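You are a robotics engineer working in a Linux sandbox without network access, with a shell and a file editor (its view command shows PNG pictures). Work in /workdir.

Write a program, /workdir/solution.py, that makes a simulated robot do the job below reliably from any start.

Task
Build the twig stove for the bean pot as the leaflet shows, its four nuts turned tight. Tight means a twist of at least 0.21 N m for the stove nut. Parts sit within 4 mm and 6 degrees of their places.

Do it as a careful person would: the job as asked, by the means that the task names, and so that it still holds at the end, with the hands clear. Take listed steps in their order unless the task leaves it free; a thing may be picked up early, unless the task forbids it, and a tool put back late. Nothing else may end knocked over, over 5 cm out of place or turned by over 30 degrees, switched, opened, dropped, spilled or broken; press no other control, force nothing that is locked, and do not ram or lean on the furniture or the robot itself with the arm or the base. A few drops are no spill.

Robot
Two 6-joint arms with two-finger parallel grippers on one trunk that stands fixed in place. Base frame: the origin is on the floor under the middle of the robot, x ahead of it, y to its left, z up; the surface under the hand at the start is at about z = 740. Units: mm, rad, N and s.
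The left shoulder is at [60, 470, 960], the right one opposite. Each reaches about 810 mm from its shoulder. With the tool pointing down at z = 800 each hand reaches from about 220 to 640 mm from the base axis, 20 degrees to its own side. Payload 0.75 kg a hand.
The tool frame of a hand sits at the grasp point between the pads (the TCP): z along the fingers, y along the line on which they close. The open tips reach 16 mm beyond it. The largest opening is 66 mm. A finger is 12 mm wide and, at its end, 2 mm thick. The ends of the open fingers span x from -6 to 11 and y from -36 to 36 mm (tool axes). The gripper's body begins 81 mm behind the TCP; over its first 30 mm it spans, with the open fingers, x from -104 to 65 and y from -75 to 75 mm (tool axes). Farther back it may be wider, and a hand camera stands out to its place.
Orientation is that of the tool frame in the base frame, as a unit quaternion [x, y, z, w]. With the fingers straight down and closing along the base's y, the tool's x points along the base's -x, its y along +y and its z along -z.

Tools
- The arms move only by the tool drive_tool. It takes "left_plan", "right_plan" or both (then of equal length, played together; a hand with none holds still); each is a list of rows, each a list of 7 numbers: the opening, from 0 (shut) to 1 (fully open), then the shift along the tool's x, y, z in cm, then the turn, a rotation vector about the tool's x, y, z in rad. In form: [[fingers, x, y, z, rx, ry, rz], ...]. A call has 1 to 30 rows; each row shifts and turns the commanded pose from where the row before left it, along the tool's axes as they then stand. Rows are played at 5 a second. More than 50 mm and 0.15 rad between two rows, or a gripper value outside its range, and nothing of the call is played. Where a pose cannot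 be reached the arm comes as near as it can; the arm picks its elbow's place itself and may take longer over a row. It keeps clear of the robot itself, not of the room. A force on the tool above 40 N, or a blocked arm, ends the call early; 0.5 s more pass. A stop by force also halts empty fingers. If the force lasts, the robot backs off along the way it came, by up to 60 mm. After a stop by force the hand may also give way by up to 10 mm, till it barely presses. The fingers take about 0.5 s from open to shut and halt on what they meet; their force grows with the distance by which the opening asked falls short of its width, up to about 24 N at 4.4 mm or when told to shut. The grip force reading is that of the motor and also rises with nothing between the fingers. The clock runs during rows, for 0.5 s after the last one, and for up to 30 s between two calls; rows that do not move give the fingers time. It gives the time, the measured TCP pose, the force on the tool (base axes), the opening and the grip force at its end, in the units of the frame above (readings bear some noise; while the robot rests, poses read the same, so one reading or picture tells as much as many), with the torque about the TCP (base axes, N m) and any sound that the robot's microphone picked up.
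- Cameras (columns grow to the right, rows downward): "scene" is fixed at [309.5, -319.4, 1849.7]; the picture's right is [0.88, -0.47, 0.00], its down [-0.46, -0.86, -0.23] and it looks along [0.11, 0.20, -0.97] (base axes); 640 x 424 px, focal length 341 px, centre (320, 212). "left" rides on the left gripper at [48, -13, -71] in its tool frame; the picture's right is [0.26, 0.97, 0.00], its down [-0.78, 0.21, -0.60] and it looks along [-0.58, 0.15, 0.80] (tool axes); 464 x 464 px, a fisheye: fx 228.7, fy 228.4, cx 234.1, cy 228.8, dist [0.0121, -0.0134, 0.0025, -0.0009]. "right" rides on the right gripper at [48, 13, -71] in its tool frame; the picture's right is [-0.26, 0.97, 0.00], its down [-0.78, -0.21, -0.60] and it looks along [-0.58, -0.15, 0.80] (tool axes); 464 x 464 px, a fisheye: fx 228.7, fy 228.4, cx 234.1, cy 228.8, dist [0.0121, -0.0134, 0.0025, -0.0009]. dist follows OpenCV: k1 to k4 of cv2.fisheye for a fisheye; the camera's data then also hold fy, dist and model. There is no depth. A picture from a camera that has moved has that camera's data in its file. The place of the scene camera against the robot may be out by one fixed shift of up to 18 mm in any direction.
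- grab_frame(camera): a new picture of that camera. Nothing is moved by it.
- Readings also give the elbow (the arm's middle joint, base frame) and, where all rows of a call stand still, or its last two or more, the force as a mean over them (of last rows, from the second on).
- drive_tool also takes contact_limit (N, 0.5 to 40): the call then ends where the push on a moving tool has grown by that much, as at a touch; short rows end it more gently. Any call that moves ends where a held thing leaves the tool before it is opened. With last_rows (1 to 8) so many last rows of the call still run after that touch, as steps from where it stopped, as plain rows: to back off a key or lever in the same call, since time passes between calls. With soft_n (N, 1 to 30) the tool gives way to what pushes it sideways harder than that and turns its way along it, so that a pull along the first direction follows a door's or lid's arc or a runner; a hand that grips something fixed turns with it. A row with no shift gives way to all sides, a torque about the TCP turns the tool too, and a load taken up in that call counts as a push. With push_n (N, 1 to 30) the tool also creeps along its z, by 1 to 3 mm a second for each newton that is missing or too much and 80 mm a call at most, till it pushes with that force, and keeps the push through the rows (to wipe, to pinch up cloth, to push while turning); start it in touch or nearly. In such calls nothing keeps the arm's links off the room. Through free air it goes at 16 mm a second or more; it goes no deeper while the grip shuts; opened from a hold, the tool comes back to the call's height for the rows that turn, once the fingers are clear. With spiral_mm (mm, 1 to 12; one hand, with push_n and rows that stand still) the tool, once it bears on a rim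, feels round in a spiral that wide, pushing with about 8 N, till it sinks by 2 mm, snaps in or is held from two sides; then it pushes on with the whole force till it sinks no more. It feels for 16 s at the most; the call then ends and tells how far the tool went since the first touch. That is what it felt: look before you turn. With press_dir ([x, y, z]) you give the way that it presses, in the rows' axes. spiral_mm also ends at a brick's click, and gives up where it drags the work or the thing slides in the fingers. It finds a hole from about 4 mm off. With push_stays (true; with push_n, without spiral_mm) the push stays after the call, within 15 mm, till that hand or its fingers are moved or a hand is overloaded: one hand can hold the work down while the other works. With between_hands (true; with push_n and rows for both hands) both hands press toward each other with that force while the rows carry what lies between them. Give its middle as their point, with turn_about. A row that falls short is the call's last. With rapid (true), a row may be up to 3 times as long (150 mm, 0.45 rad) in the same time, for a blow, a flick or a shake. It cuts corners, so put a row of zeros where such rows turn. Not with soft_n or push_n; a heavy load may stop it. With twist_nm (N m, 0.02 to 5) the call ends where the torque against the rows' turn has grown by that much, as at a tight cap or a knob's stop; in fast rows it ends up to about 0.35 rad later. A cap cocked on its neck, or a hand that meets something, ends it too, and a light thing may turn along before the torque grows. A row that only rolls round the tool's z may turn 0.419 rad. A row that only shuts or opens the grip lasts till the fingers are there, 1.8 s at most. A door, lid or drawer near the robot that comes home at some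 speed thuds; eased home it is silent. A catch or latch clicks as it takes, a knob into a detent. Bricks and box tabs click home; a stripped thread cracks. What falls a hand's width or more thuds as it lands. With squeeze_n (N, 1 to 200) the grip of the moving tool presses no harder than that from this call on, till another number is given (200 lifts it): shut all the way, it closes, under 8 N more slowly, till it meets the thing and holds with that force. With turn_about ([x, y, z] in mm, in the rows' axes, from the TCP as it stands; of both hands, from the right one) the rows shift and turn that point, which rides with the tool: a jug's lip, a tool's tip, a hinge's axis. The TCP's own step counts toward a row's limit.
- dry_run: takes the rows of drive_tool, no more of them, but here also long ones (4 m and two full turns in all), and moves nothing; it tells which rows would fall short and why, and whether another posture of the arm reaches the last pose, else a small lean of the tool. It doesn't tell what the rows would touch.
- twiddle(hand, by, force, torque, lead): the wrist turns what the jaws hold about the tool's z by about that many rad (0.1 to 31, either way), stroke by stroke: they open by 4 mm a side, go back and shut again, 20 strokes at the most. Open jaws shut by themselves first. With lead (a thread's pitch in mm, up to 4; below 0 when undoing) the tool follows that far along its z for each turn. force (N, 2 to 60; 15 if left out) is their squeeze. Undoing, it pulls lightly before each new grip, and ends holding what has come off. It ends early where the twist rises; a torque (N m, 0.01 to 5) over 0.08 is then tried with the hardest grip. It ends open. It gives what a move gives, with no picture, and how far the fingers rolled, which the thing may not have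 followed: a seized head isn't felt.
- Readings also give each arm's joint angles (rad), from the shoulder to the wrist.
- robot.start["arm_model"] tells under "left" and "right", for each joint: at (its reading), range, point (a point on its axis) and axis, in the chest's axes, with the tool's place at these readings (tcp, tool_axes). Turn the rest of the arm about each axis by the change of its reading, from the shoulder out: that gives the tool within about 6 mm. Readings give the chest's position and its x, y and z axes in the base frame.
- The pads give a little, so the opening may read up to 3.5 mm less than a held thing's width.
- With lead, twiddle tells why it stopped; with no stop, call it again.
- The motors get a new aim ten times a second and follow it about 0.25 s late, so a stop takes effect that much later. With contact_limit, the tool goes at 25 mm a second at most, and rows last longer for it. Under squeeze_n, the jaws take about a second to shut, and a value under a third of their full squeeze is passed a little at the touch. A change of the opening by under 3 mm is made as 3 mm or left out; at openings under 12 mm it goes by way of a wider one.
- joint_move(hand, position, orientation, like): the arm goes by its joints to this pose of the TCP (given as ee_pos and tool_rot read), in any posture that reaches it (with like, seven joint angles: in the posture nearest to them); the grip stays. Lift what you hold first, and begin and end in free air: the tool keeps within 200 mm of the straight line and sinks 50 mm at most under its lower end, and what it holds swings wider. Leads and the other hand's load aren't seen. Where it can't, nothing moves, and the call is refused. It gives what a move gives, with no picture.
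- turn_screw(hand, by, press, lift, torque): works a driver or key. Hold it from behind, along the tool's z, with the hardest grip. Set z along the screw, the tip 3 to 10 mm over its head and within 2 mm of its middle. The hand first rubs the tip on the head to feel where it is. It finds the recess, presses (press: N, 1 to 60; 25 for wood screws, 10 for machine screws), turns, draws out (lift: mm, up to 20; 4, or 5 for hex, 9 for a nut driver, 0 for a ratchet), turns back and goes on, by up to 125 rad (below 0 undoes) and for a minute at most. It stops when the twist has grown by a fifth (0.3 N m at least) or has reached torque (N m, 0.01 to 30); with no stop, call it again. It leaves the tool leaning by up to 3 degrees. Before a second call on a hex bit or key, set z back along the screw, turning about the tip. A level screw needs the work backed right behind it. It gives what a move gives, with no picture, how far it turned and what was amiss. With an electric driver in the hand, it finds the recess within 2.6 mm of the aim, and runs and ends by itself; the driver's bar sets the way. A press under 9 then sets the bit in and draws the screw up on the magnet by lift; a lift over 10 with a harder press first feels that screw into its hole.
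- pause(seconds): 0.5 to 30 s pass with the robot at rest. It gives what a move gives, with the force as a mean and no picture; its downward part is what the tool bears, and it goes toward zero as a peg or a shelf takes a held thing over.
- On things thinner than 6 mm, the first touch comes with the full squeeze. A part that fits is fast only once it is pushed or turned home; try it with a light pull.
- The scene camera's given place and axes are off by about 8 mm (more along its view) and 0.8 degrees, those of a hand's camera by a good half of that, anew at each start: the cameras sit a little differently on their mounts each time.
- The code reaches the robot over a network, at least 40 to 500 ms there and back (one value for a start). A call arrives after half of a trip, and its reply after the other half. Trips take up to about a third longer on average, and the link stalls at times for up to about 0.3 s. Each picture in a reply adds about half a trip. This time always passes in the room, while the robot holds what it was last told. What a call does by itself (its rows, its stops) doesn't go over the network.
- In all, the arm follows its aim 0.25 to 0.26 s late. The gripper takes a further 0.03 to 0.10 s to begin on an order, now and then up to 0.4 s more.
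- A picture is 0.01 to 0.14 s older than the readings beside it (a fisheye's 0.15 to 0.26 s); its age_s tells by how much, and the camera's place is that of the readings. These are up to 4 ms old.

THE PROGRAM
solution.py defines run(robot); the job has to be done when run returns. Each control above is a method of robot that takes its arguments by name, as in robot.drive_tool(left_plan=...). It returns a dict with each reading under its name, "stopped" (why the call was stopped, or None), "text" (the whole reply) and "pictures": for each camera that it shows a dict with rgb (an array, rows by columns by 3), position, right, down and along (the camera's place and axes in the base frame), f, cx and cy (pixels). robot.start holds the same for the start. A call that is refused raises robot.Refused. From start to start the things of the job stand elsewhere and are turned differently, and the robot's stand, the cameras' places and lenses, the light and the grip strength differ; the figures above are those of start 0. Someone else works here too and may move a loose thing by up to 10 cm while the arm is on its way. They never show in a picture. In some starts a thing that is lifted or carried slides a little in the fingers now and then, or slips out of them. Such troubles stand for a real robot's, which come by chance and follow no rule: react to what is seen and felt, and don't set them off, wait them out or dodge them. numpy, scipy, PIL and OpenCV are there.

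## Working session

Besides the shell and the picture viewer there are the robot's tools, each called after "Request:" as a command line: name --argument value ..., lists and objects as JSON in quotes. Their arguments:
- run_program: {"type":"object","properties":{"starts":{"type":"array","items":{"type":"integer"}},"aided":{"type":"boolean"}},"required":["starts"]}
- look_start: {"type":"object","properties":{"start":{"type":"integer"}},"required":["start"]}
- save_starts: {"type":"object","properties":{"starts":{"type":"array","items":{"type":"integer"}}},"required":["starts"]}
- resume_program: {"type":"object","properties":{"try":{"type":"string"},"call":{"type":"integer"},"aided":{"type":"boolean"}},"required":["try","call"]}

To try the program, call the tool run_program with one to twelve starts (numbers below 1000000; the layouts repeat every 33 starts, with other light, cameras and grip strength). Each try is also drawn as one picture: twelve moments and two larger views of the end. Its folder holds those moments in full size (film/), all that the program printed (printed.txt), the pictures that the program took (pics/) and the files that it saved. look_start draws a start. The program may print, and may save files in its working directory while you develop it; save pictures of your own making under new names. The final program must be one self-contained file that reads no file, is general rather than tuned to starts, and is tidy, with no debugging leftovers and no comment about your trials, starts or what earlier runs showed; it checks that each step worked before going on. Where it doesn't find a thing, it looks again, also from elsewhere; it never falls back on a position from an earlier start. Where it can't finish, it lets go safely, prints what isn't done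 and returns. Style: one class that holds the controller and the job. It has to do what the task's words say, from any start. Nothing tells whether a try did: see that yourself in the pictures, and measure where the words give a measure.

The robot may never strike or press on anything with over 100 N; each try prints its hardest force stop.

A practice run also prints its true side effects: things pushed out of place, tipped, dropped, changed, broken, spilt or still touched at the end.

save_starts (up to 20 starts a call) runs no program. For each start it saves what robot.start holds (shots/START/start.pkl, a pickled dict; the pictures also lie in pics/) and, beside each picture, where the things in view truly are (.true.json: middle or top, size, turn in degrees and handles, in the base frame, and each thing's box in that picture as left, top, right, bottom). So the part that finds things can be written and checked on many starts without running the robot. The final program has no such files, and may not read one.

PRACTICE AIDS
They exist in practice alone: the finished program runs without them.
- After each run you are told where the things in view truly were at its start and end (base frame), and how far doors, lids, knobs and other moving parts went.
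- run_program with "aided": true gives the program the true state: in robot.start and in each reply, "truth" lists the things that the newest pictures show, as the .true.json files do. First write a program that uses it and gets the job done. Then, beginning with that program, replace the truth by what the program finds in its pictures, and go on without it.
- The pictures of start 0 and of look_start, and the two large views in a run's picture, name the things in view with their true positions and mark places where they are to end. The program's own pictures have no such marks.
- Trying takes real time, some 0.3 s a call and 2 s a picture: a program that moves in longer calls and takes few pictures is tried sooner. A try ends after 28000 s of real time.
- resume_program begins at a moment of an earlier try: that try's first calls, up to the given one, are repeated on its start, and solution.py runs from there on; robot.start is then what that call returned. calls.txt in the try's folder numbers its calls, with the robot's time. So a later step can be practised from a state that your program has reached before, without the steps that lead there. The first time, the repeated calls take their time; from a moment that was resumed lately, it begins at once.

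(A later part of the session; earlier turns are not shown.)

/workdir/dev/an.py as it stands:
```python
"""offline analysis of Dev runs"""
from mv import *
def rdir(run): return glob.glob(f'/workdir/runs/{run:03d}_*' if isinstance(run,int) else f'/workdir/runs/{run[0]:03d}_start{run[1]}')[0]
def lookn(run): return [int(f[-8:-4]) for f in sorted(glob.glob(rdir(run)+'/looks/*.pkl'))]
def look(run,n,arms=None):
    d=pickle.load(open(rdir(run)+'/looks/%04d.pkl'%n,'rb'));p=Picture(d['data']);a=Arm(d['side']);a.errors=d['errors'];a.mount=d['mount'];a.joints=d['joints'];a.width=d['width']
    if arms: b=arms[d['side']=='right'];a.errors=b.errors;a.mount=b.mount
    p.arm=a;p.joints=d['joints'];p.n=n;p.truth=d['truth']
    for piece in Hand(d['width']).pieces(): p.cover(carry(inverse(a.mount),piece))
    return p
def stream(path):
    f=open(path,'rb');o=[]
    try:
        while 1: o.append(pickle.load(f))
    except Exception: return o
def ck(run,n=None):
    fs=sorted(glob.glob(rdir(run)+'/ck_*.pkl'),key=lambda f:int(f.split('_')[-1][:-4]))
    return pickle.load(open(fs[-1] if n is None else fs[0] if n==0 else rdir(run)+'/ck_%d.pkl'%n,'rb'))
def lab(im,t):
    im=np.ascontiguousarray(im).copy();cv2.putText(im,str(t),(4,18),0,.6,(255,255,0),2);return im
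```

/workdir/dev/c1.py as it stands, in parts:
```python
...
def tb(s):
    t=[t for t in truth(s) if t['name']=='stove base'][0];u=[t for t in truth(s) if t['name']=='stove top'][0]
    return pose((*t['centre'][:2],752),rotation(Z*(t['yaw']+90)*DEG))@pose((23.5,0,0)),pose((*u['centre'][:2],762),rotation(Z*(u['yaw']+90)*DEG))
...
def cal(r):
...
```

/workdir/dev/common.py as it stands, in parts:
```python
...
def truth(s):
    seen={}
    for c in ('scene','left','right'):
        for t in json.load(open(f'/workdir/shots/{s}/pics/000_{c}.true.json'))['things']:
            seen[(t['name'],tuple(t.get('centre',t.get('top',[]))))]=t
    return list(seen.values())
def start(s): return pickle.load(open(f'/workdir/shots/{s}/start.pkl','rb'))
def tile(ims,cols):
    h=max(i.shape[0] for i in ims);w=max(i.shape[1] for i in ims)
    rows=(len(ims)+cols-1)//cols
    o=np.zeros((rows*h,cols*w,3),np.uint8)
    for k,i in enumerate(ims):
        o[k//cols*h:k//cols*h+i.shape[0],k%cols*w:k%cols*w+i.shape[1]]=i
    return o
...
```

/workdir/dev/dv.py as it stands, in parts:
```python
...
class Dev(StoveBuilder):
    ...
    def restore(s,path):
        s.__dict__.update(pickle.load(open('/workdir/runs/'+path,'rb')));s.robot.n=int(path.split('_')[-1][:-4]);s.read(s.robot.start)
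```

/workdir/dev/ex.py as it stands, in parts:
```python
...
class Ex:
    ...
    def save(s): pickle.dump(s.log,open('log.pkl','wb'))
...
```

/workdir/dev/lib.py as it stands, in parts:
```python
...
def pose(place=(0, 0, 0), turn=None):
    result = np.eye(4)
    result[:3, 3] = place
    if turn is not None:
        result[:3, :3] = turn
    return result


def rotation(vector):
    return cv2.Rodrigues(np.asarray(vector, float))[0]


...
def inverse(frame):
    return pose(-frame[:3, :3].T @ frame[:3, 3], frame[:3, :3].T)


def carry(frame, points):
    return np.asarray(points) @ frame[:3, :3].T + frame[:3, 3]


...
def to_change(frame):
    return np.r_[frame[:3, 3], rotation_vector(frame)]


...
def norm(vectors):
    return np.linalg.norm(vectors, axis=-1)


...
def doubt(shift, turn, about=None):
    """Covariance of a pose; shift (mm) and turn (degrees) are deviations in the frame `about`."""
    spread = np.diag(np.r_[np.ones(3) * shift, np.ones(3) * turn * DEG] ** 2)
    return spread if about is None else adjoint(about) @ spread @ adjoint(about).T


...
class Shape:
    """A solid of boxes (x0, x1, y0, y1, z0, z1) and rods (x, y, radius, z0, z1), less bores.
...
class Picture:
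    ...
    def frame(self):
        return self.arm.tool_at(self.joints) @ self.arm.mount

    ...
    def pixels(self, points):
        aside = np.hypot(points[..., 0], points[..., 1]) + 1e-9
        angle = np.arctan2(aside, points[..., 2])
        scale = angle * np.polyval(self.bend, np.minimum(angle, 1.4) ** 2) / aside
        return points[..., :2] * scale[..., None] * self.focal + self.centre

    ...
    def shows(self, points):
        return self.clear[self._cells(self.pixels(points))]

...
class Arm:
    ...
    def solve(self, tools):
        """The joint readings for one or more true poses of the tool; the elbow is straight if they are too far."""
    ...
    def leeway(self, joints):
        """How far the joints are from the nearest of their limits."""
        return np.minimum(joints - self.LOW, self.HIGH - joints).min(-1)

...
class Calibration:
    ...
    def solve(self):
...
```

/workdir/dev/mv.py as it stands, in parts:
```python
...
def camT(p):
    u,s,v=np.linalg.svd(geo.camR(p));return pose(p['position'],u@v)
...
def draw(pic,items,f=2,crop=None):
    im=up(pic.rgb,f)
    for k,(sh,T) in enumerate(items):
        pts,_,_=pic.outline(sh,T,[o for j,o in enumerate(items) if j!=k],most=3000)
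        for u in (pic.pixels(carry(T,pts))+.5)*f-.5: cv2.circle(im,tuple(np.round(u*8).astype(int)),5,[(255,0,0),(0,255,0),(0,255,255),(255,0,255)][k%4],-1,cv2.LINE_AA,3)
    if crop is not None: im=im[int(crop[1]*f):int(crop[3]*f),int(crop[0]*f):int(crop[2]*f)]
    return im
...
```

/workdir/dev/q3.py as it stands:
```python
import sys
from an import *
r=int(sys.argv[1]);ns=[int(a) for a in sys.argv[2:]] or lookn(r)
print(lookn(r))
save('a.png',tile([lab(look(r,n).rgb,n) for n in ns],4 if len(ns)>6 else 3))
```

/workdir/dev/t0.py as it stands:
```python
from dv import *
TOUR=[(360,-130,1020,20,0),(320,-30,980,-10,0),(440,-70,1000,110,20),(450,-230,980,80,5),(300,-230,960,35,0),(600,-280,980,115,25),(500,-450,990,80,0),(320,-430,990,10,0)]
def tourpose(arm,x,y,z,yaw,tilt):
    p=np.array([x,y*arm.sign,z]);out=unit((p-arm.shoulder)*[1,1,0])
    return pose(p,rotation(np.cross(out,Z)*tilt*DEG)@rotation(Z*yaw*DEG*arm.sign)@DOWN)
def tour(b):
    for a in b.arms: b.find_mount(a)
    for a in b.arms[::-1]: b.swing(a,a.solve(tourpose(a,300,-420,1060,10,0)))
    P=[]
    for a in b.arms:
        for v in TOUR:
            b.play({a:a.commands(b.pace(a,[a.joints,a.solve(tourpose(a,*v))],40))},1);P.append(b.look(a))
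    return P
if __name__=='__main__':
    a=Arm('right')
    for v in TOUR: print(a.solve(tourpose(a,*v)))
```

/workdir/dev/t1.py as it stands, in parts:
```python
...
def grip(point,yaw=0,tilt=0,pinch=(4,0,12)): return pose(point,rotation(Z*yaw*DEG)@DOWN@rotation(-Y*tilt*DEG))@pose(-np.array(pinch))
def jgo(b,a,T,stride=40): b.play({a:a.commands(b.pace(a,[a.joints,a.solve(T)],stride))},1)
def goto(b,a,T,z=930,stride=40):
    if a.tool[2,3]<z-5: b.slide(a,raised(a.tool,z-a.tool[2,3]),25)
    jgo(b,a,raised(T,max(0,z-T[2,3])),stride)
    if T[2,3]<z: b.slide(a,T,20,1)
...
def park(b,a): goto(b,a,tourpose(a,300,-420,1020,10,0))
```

Request:
resume_program --try "016_start6" --call 99

```text
start 6: the program ran to its end; ended at 190 s after 35 calls; force stops 0; side effects: none; picture: runs/017_start6/film.png
truly, at the start (base frame, mm): stove base middle [419.0, -108.0, 821.0], turned -90.0 degrees; ash pan middle [477.0, 57.0, 763.0], turned -90.0 degrees; fire grate middle [352.0, 57.0, 766.0], turned -90.0 degrees; fire brick middle [462.0, -238.0, 795.0], turned 0.0 degrees; fire brick middle [462.0, -286.0, 795.0], turned 0.0 degrees; fire brick middle [462.0, -334.0, 795.0], turned 0.0 degrees; stove wall middle [457.0, -501.0, 801.0], turned 0.0 degrees; stove wall middle [457.0, -461.0, 801.0], turned 0.0 degrees; stove wall middle [457.0, -421.0, 801.0], turned 0.0 degrees; stove front middle [457.0, -381.0, 801.0], turned 0.0 degrees; stove top middle [442.0, 220.0, 771.0], turned -90.0 degrees; pot rest middle [554.0, -431.0, 762.0], turned -107.0 degrees; pot rest middle [328.0, -413.0, 774.0], turned 90.0 degrees; pot rest middle [267.0, -376.0, 774.0], turned 169.0 degrees; pot rest middle [209.0, -325.0, 762.0], turned -47.0 degrees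; twig bar middle [347.0, -548.0, 758.0], turned -9.0 degrees
truly, at the end (base frame, mm): stove base middle [362.0, -112.0, 821.0], turned -91.0 degrees; ash pan middle [476.0, 57.0, 763.0], turned -90.0 degrees; fire grate middle [351.0, 57.0, 766.0], turned -90.0 degrees; fire brick middle [461.0, -238.0, 795.0], turned 0.0 degrees; fire brick middle [461.0, -286.0, 795.0], turned 0.0 degrees; fire brick middle [461.0, -334.0, 795.0], turned 0.0 degrees; stove wall middle [456.0, -501.0, 801.0], turned 0.0 degrees; stove wall middle [456.0, -461.0, 801.0], turned 0.0 degrees; stove wall middle [456.0, -421.0, 801.0], turned 0.0 degrees; stove front middle [456.0, -381.0, 801.0], turned 0.0 degrees; stove top middle [441.0, 220.0, 771.0], turned -90.0 degrees; pot rest middle [554.0, -431.0, 762.0], turned -107.0 degrees; pot rest middle [327.0, -413.0, 774.0], turned 90.0 degrees; pot rest middle [266.0, -376.0, 774.0], turned 169.0 degrees; pot rest middle [209.0, -325.0, 762.0], turned -47.0 degrees; twig bar middle [347.0, -548.0, 758.0], turned -9.0 degrees
[100] open tool-S [-2.71 -1.51 16.02] tilt [-0.24 -0.57] q6 -0.33 -0.32 tq 0.01 w 39.9 
[101] see 0.85 374 [-2.35  0.31 -2.06 -0.43  0.38  0.  ]
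[102] nut [-2.35  0.31 -7.06]
[109] ready tool-S [-3.46 -0.24 16.34] tilt [ 0.01 -0.14] q6 -2.59 -2.59 tq 0.04 w 39.9 
[110] shut tool-S [-0.42  0.6  16.1 ] tilt [-0.1  -0.19] q6 -2.58 -2.59 tq -0.04 w 26.7 
[111] rolled tool-S [-0.92 -0.49 14.98] tilt [-0.07 -0.25] q6 2.59 2.6 tq 0.02 w 26.1 
[113] see 0.7 374 [ 3.18 -1.57 -1.88  0.37 -0.39  0.  ]
[114] nut [ 0.82 -1.27 -8.95]
[121] ready tool-S [ 0.44  0.69 10.47] tilt [-0.2   0.52] q6 -2.59 -2.59 tq -0.01 w 39.9 
[122] shut tool-S [-4.97 -0.83 12.18] tilt [-0.35  0.59] q6 -2.59 -2.59 tq -0.01 w 26.1 
[123] rolled tool-S [-1.83  3.71 12.57] tilt [-0.87  1.25] q6 0.25 0.25 tq -0.03 w 26.1 stopped in row 14 (left hand): the torque grew by the amount asked; the commanded pose is now the measured one
[124] more tool-S [-1.73  3.81 12.57] tilt [-0.86  1.24] q6 0.26 0.28 tq 0.04 w 26.1 
[125] more tool-S [-1.73  3.81 12.56] tilt [-0.89  1.22] q6 0.29 0.31 tq 0.15 w 26.1 
[126] more tool-S [-1.53  3.61 12.55] tilt [-0.84  1.13] q6 0.31 0.34 tq 0.16 w 26.1 
[127] more tool-S [-1.54  3.62 12.56] tilt [-0.88  1.21] q6 0.33 0.37 tq 0.21 w 26.1 
[128] more tool-S [-1.53  3.59 12.45] tilt [-0.81  1.06] q6 0.36 0.4 tq 0.28 w 26.1 
[129] more tool-S [-1.35  3.53 12.44] tilt [-0.97  1.17] q6 0.38 0.43 tq 0.33 w 26.1 
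[130] more tool-S [-1.44  3.61 12.53] tilt [-0.93  1.08] q6 0.4 0.46 tq 0.39 w 26.1 
[131] more tool-S [-1.54  3.7  12.54] tilt [-0.92  1.07] q6 0.42 0.49 tq 0.5 w 26.1 
[133] see 0.74 376 [-2.5   6.15 -0.69 -0.04  0.35  0.  ]
[134] nut [-1.68  4.88 -9.65]
[134] ck
```

```bash
cd /workdir/dev; cat > q7.py <<'E'
from an import *
import sys,t1
c=ck(15);ims=[]
for r in(13.5,14):
  N=Shape(rods=[(0,0,r,5,15)],bores=[(0,0,3.5,0,15)],step=.5)
  for run,n in[(16,102),(16,105),(16,108),(16,111)]+[(17,n) for n in lookn(17)]:
    p=look(run,n);F=inverse(p.frame)
    mb=p.fit(BASE,F@c['B'].pose,doubt(3,1));S=mb.frame@pose((-75,75,139))
    m=p.fit(N,S@pose((0,0,-9)),doubt((2,2,4),(.3,.3,.1)));print(n,p.arm.side,round(p.joints[5],1),round(mb.share,2),round(m.share,2),to_change(inverse(S)@m.frame)[:3],(p.frame@m.frame)[:3,3],(p.frame@S)[:3,3])
    u=p.pixels(S[:3,3])
    if r==14 and run==17: ims.append(lab(draw(p,[(N,m.frame),(BASE,mb.frame)],4,[u[0]-65,u[1]-65,u[0]+65,u[1]+65]),n))
save('a.png',tile(ims,3))
E
python3 q7.py
```

```text
102 left 3.0 0.63 0.71 [ 0.07 -0.24 -6.61] [310.46 -40.46 885.59] [310.43 -40.19 892.2 ]
105 left 2.6 0.6 0.68 [  0.24   0.21 -10.  ] [311.05 -40.32 882.82] [310.85 -40.52 892.82]
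108 left 2.6 0.59 0.61 [ 0.59 -0.2  -9.35] [311.06 -40.59 882.65] [310.5  -40.33 892.  ]
111 left 3.0 0.64 0.58 [ 0.27 -0.47 -9.72] [310.29 -40.83 882.9 ] [310.09 -40.31 892.62]
101 left -0.3 0.5 0.85 [-1.6   0.9  -6.31] [307.49 -38.26 884.51] [309.09 -39.16 890.82]
102 right 1.1 0.69 0.75 [ 0.24 -1.72 -8.37] [312.06 -38.67 885.76] [311.84 -37.03 894.14]
113 left 2.6 0.59 0.69 [  0.19   0.24 -10.18] [310.59 -39.85 882.63] [310.44 -40.08 892.81]
114 right 1.1 0.69 0.45 [-0.25 -3.37 -7.51] [311.38 -40.08 886.55] [311.67 -36.78 894.09]
133 left 0.5 0.61 0.75 [ -0.74   1.05 -10.44] [308.14 -33.62 882.05] [308.93 -34.67 892.48]
134 right 1.1 0.7 0.83 [-0.22 -2.1  -9.23] [309.93 -34.77 884.7 ] [310.18 -32.76 893.94]
102 left 3.0 0.63 0.69 [-1.03  0.78 -8.89] [309.36 -39.42 883.31] [310.43 -40.19 892.2 ]
105 left 2.6 0.6 0.66 [ -1.2    0.75 -12.24] [309.62 -39.77 880.58] [310.85 -40.52 892.82]
108 left 2.6 0.59 0.57 [ -0.88   0.38 -11.68] [309.58 -40.   880.33] [310.5  -40.33 892.  ]
111 left 3.0 0.64 0.56 [ -0.7    0.31 -11.55] [309.32 -40.05 881.07] [310.09 -40.31 892.62]
101 left -0.3 0.5 0.84 [-0.23  0.13 -8.82] [308.84 -39.07 882.  ] [309.09 -39.16 890.82]
102 right 1.1 0.69 0.74 [  0.19   1.14 -11.54] [312.05 -35.79 882.62] [311.84 -37.03 894.14]
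113 left 2.6 0.59 0.68 [ -1.28   0.7  -12.86] [309.12 -39.36 879.95] [310.44 -40.08 892.81]
114 right 1.1 0.69 0.42 [-0.72 -2.99 -7.51] [310.91 -39.7  886.55] [311.67 -36.78 894.09]
133 left 0.5 0.61 0.73 [ -0.43  -0.47 -13.18] [308.42 -35.15 879.3 ] [308.93 -34.67 892.48]
134 right 1.1 0.7 0.81 [ -0.08   0.78 -12.26] [310.08 -31.87 881.69] [310.18 -32.76 893.94]
```

View /workdir/view/a.png

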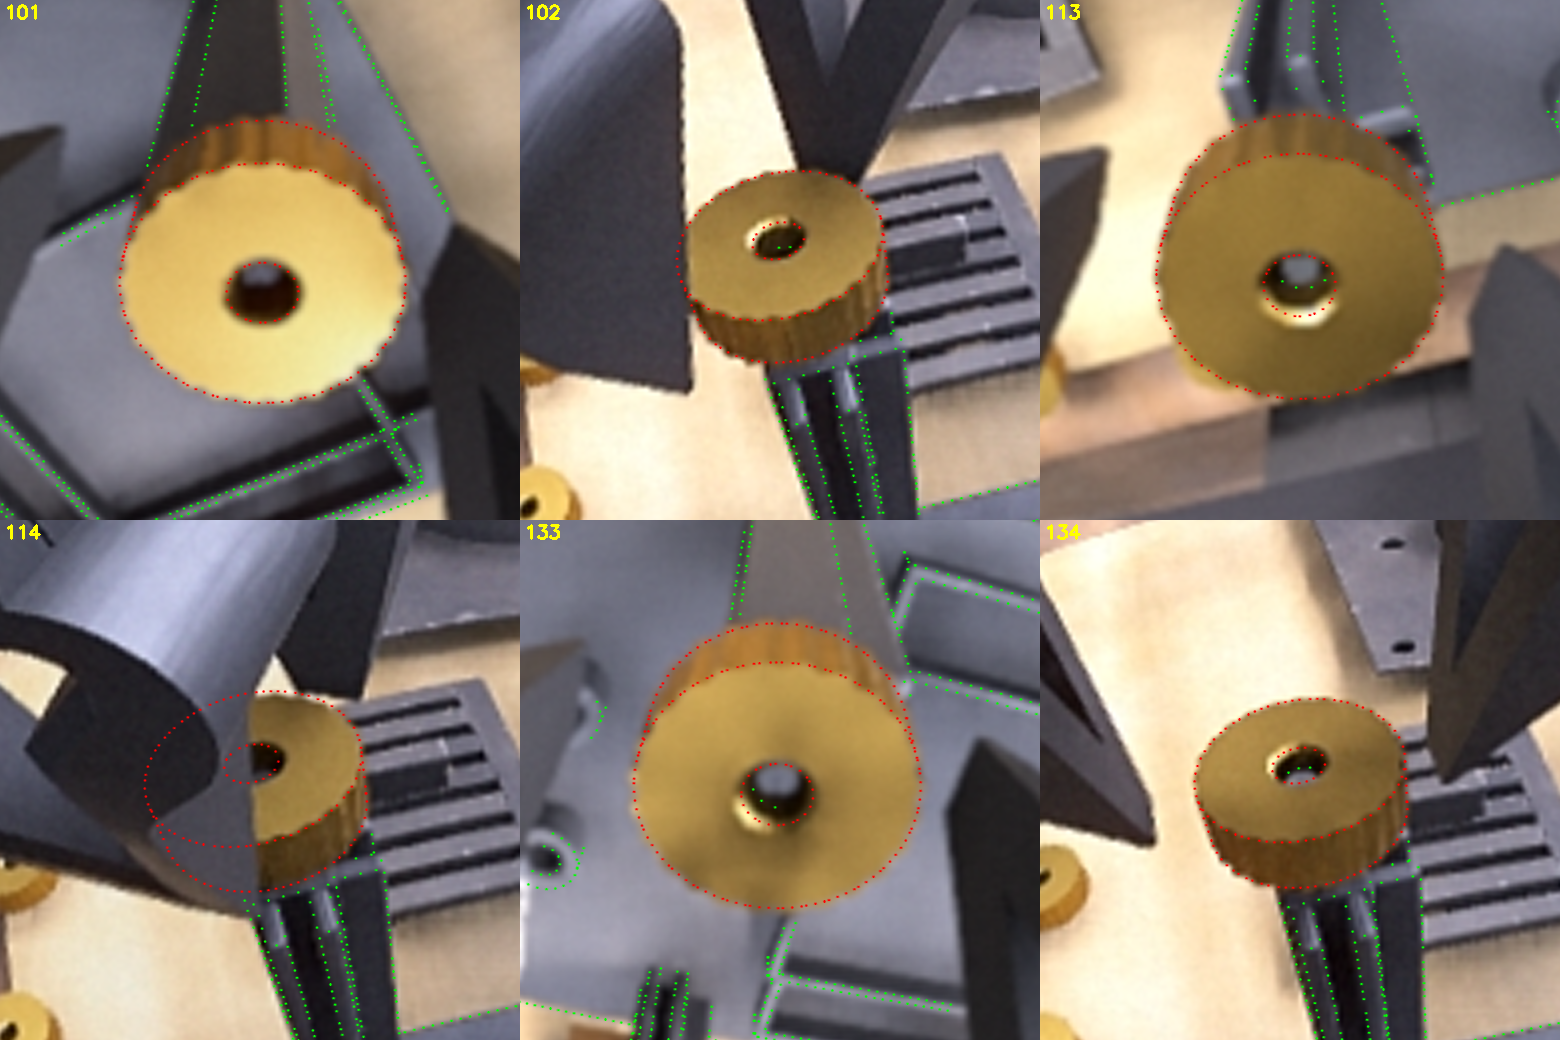

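```bash
cd /workdir/dev; cat > q8.py <<'E'
from c1 import *
ims=[]
for s in range(33):
    B,T=tb(s);K=T@pose((-60,-328,-10))
    d=start(s)['pictures']['scene'];F=camT(d)
    r=3.;ys,xs=np.meshgrid(np.arange(600,-600,-r),np.arange(420,-260,-r));pts=carry(inverse(F)@K,np.stack([xs,ys,0*xs],-1))
    u=(pts[...,:2]/pts[...,2:]*d['f']+[d['cx'],d['cy']]).astype(np.float32)
    im=cv2.remap(d['rgb'],u,None,cv2.INTER_LINEAR)
    for t in truth(s):
        if t['name'] in('pot rest','twig bar'):
            p=carry(inverse(K),t['centre']);cv2.circle(im,(int((600-p[1])/r),int((420-p[0])/r)),6,(0,255,255) if t['tilt']<5 else (255,0,255),1)
    ims.append(lab(im,s))
save('a.png',tile(ims,5))
print(start(3)['pictures']['scene'].keys(),[ (start(s)['pictures']['scene']['position'],start(s)['pictures']['scene'].get('dist')) for s in range(0,33,4)])
E
python3 q8.py
```

```text
dict_keys(['position', 'right', 'down', 'along', 'f', 'cx', 'cy', 'age_s', 'rgb']) [(array([ 309.5, -319.4, 1849.7]), None), (array([ 146.1, -654.8, 1619.7]), None), (array([ -26.7, -104.4, 1796.5]), None), (array([ -64.3,  -58.1, 1865.7]), None), (array([ 235. ,  184.8, 1821.8]), None), (array([ 268.1,  209.4, 1795.7]), None), (array([  69.3, -159.7, 1902.4]), None), (array([ 234.4,  136.2, 1876.1]), None), (array([ -49.1,   -8.5, 2196.2]), None)]
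```

View /workdir/view/a.png

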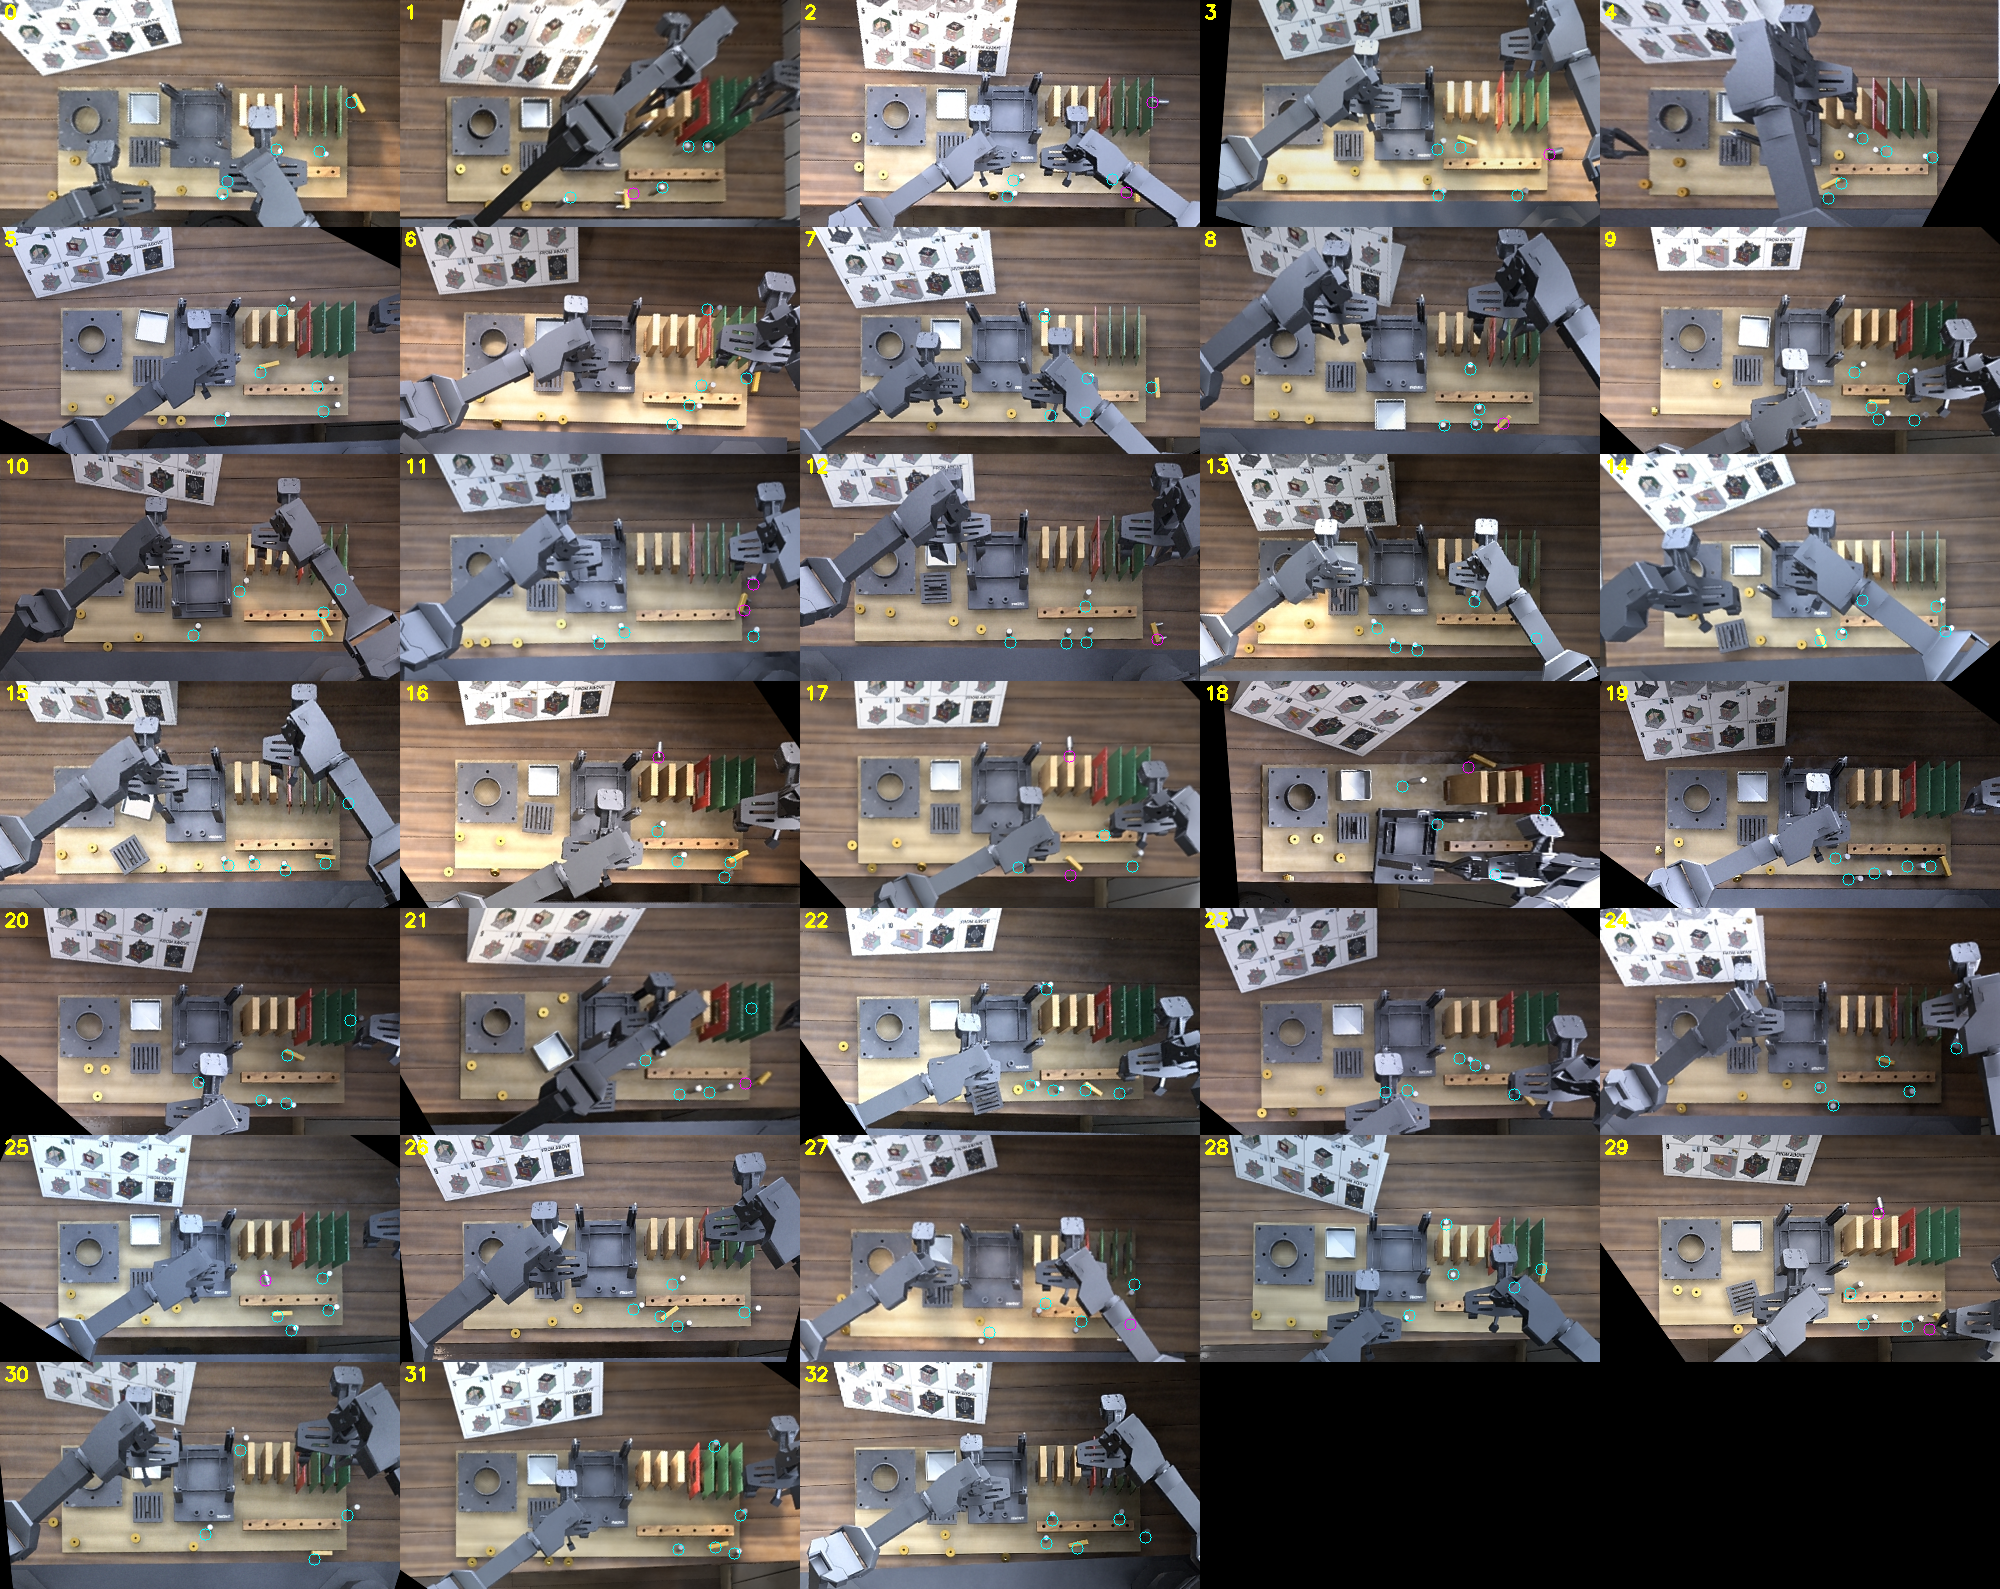

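```bash
cd /workdir; cat > solution.py <<'E'
import sys
sys.path.insert(0,'/workdir/dev')
from t1 import *
def run(robot):
    b=Dev(robot);b.restore('015_start6/ck_90.pkl');L,R=b.arms
    goto(b,L,pose((300,20,1010),rotation(-Z*1.3)@DOWN),940);R.opening=66
    goto(b,R,pose((300,-70,1040),rotation(Z*70*DEG)@DOWN@rotation(-Y*100*DEG)),1000);b.look(R)
    jgo(b,R,pose((300,-45,1020),rotation(Z*70*DEG)@DOWN@rotation(-Y*100*DEG)));b.look(R)
    park(b,L)
    for T in (grip((328,-413,815),-20,0),grip((300,-400,812),60,0),grip((262,-376,815),80,0),grip((347,-548,800),-80,0),grip((335,-548,800),-10,20),grip((335,-560,800),40,20),
              grip((250,-215,815),80,35),grip((300,-260,825),90,30),grip((370,-235,825),60,25)):
        print(R.leeway(R.solve(T)))
        try: goto(b,R,T,930);b.look(R)
        except Setback as e: print(e)
E
```

```text
(no output)
```

Request:
resume_program --try "015_start6" --call 90

```text
start 6: the program ran to its end; ended at 228 s after 41 calls; force stops 0; side effects: stove nut1 is still touched; picture: runs/018_start6/film.png
truly, at the start (base frame, mm): stove base middle [419.0, -108.0, 821.0], turned -90.0 degrees; ash pan middle [477.0, 57.0, 763.0], turned -90.0 degrees; fire grate middle [352.0, 57.0, 766.0], turned -90.0 degrees; fire brick middle [462.0, -238.0, 795.0], turned 0.0 degrees; fire brick middle [462.0, -286.0, 795.0], turned 0.0 degrees; fire brick middle [462.0, -334.0, 795.0], turned 0.0 degrees; stove wall middle [457.0, -501.0, 801.0], turned 0.0 degrees; stove wall middle [457.0, -461.0, 801.0], turned 0.0 degrees; stove wall middle [457.0, -421.0, 801.0], turned 0.0 degrees; stove front middle [457.0, -381.0, 801.0], turned 0.0 degrees; stove top middle [442.0, 220.0, 771.0], turned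 -90.0 degrees; pot rest middle [554.0, -431.0, 762.0], turned -107.0 degrees; pot rest middle [328.0, -413.0, 774.0], turned 90.0 degrees; pot rest middle [267.0, -376.0, 774.0], turned 169.0 degrees; pot rest middle [209.0, -325.0, 762.0], turned -47.0 degrees; twig bar middle [347.0, -548.0, 758.0], turned -9.0 degrees
truly, at the end (base frame, mm): stove base middle [362.0, -117.0, 821.0], turned -91.0 degrees; ash pan middle [476.0, 57.0, 763.0], turned -90.0 degrees; fire grate middle [351.0, 57.0, 766.0], turned -90.0 degrees; fire brick middle [461.0, -238.0, 795.0], turned 0.0 degrees; fire brick middle [461.0, -286.0, 795.0], turned 0.0 degrees; fire brick middle [461.0, -334.0, 795.0], turned 0.0 degrees; stove wall middle [456.0, -501.0, 801.0], turned 0.0 degrees; stove wall middle [456.0, -461.0, 801.0], turned 0.0 degrees; stove wall middle [456.0, -421.0, 801.0], turned 0.0 degrees; stove front middle [456.0, -381.0, 801.0], turned 0.0 degrees; stove top middle [441.0, 220.0, 771.0], turned -90.0 degrees; pot rest middle [554.0, -431.0, 762.0], turned -107.0 degrees; pot rest middle [327.0, -413.0, 774.0], turned 90.0 degrees; pot rest middle [266.0, -376.0, 774.0], turned 169.0 degrees; pot rest middle [209.0, -325.0, 762.0], turned -47.0 degrees; twig bar middle [347.0, -548.0, 758.0], turned -9.0 degrees
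0.4313301337651992
0.35665190700011973
0.26250692591835856
0.4023961363247795
-0.08554490011215207
a straight move would leave the arm's reach
0.2861966045409308
0.10681313252505498
0.3305399314421685
0.11274732606034166
```

```bash
cd /workdir/dev; python3 q3.py 18
```

```text
[95, 97, 102, 106, 110, 114, 119, 123, 127, 131]
```

View /workdir/view/a.png

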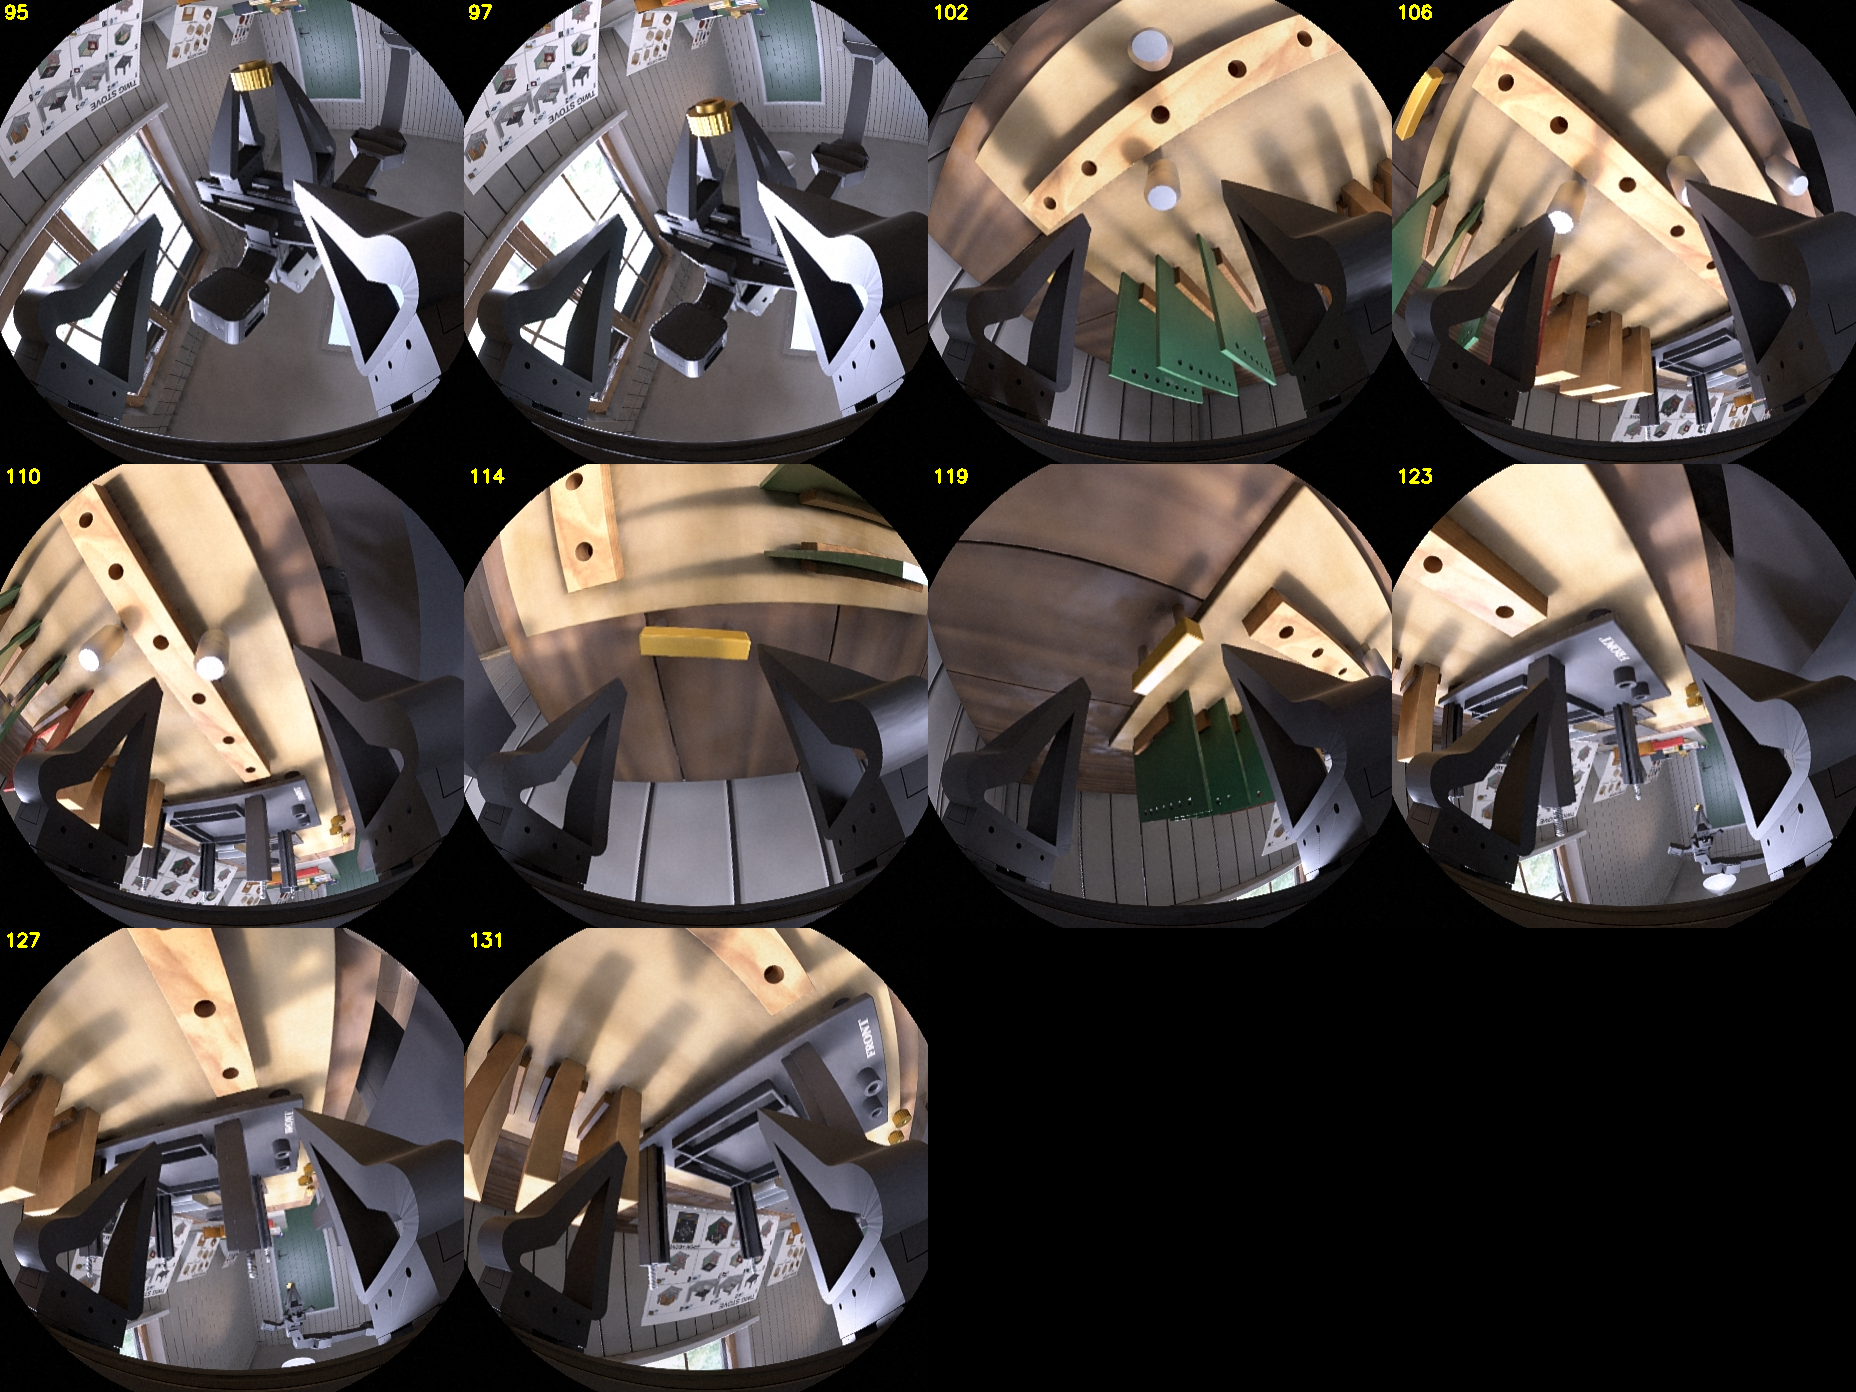

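```bash
cd /workdir/dev; cat > q4.py <<'E'
from c1 import *
import t1
c=ck(15)
def crop(p,pt,s=40,f=5):
    u=p.pixels(carry(inverse(p.frame),pt));return lab(up(cv2.getRectSubPix(p.rgb,(2*s,2*s),tuple(map(float,u))),f),p.n)
ims=[up(look(18,97).rgb[80:160,205:285],5)]
for n,pt in((102,(327,-413,775)),(106,(327,-413,775)),(106,(209,-325,762)),(110,(327,-413,775)),(110,(266,-376,775)),(119,(347,-548,760)),(123,carry(c['B'].pose,(-120,-80,5))),(123,(210,205,750))): ims.append(crop(look(18,n),pt))
for s in(2,11,29):
    P,cc,arms,sh=cal((10,s));pickle.dump(arms,open('arms10_%d.pkl'%s,'wb'))
    for t in truth(s):
        if t['name'] in('pot rest','twig bar') and t['tilt']>30:
            print(s,t)
            V=sorted([p for p in P if p.shows(carry(inverse(p.frame),t['centre']))],key=lambda p:norm(p.frame[:3,3]-t['centre']))
            for p in V[:2]: ims.append(crop(p,t['centre']))
save('a.png',tile(ims,5))
E
python3 q4.py
```

```text
2 {'name': 'pot rest', 'centre': [596.0, -466.0, 749.0], 'size': [19.0, 19.0, 45.0], 'yaw': 0.0, 'tilt': 90, 'foot_top_z': [738.0, 760.0]}
11 {'name': 'pot rest', 'centre': [400.0, -456.0, 749.0], 'size': [19.0, 19.0, 45.0], 'yaw': 179.0, 'tilt': 90, 'foot_top_z': [738.0, 760.0], 'box': [187, 142, 217, 158]}
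11 {'name': 'twig bar', 'centre': [322.0, -426.0, 755.0], 'size': [58.0, 12.0, 36.0], 'yaw': 159.0, 'tilt': 64, 'foot_top_z': [736.0, 773.0], 'box': [195, 79, 222, 120]}
29 {'name': 'pot rest', 'centre': [670.0, -247.0, 750.0], 'size': [19.0, 19.0, 45.0], 'yaw': 103.0, 'tilt': 90, 'foot_top_z': [736.0, 763.0]}
```

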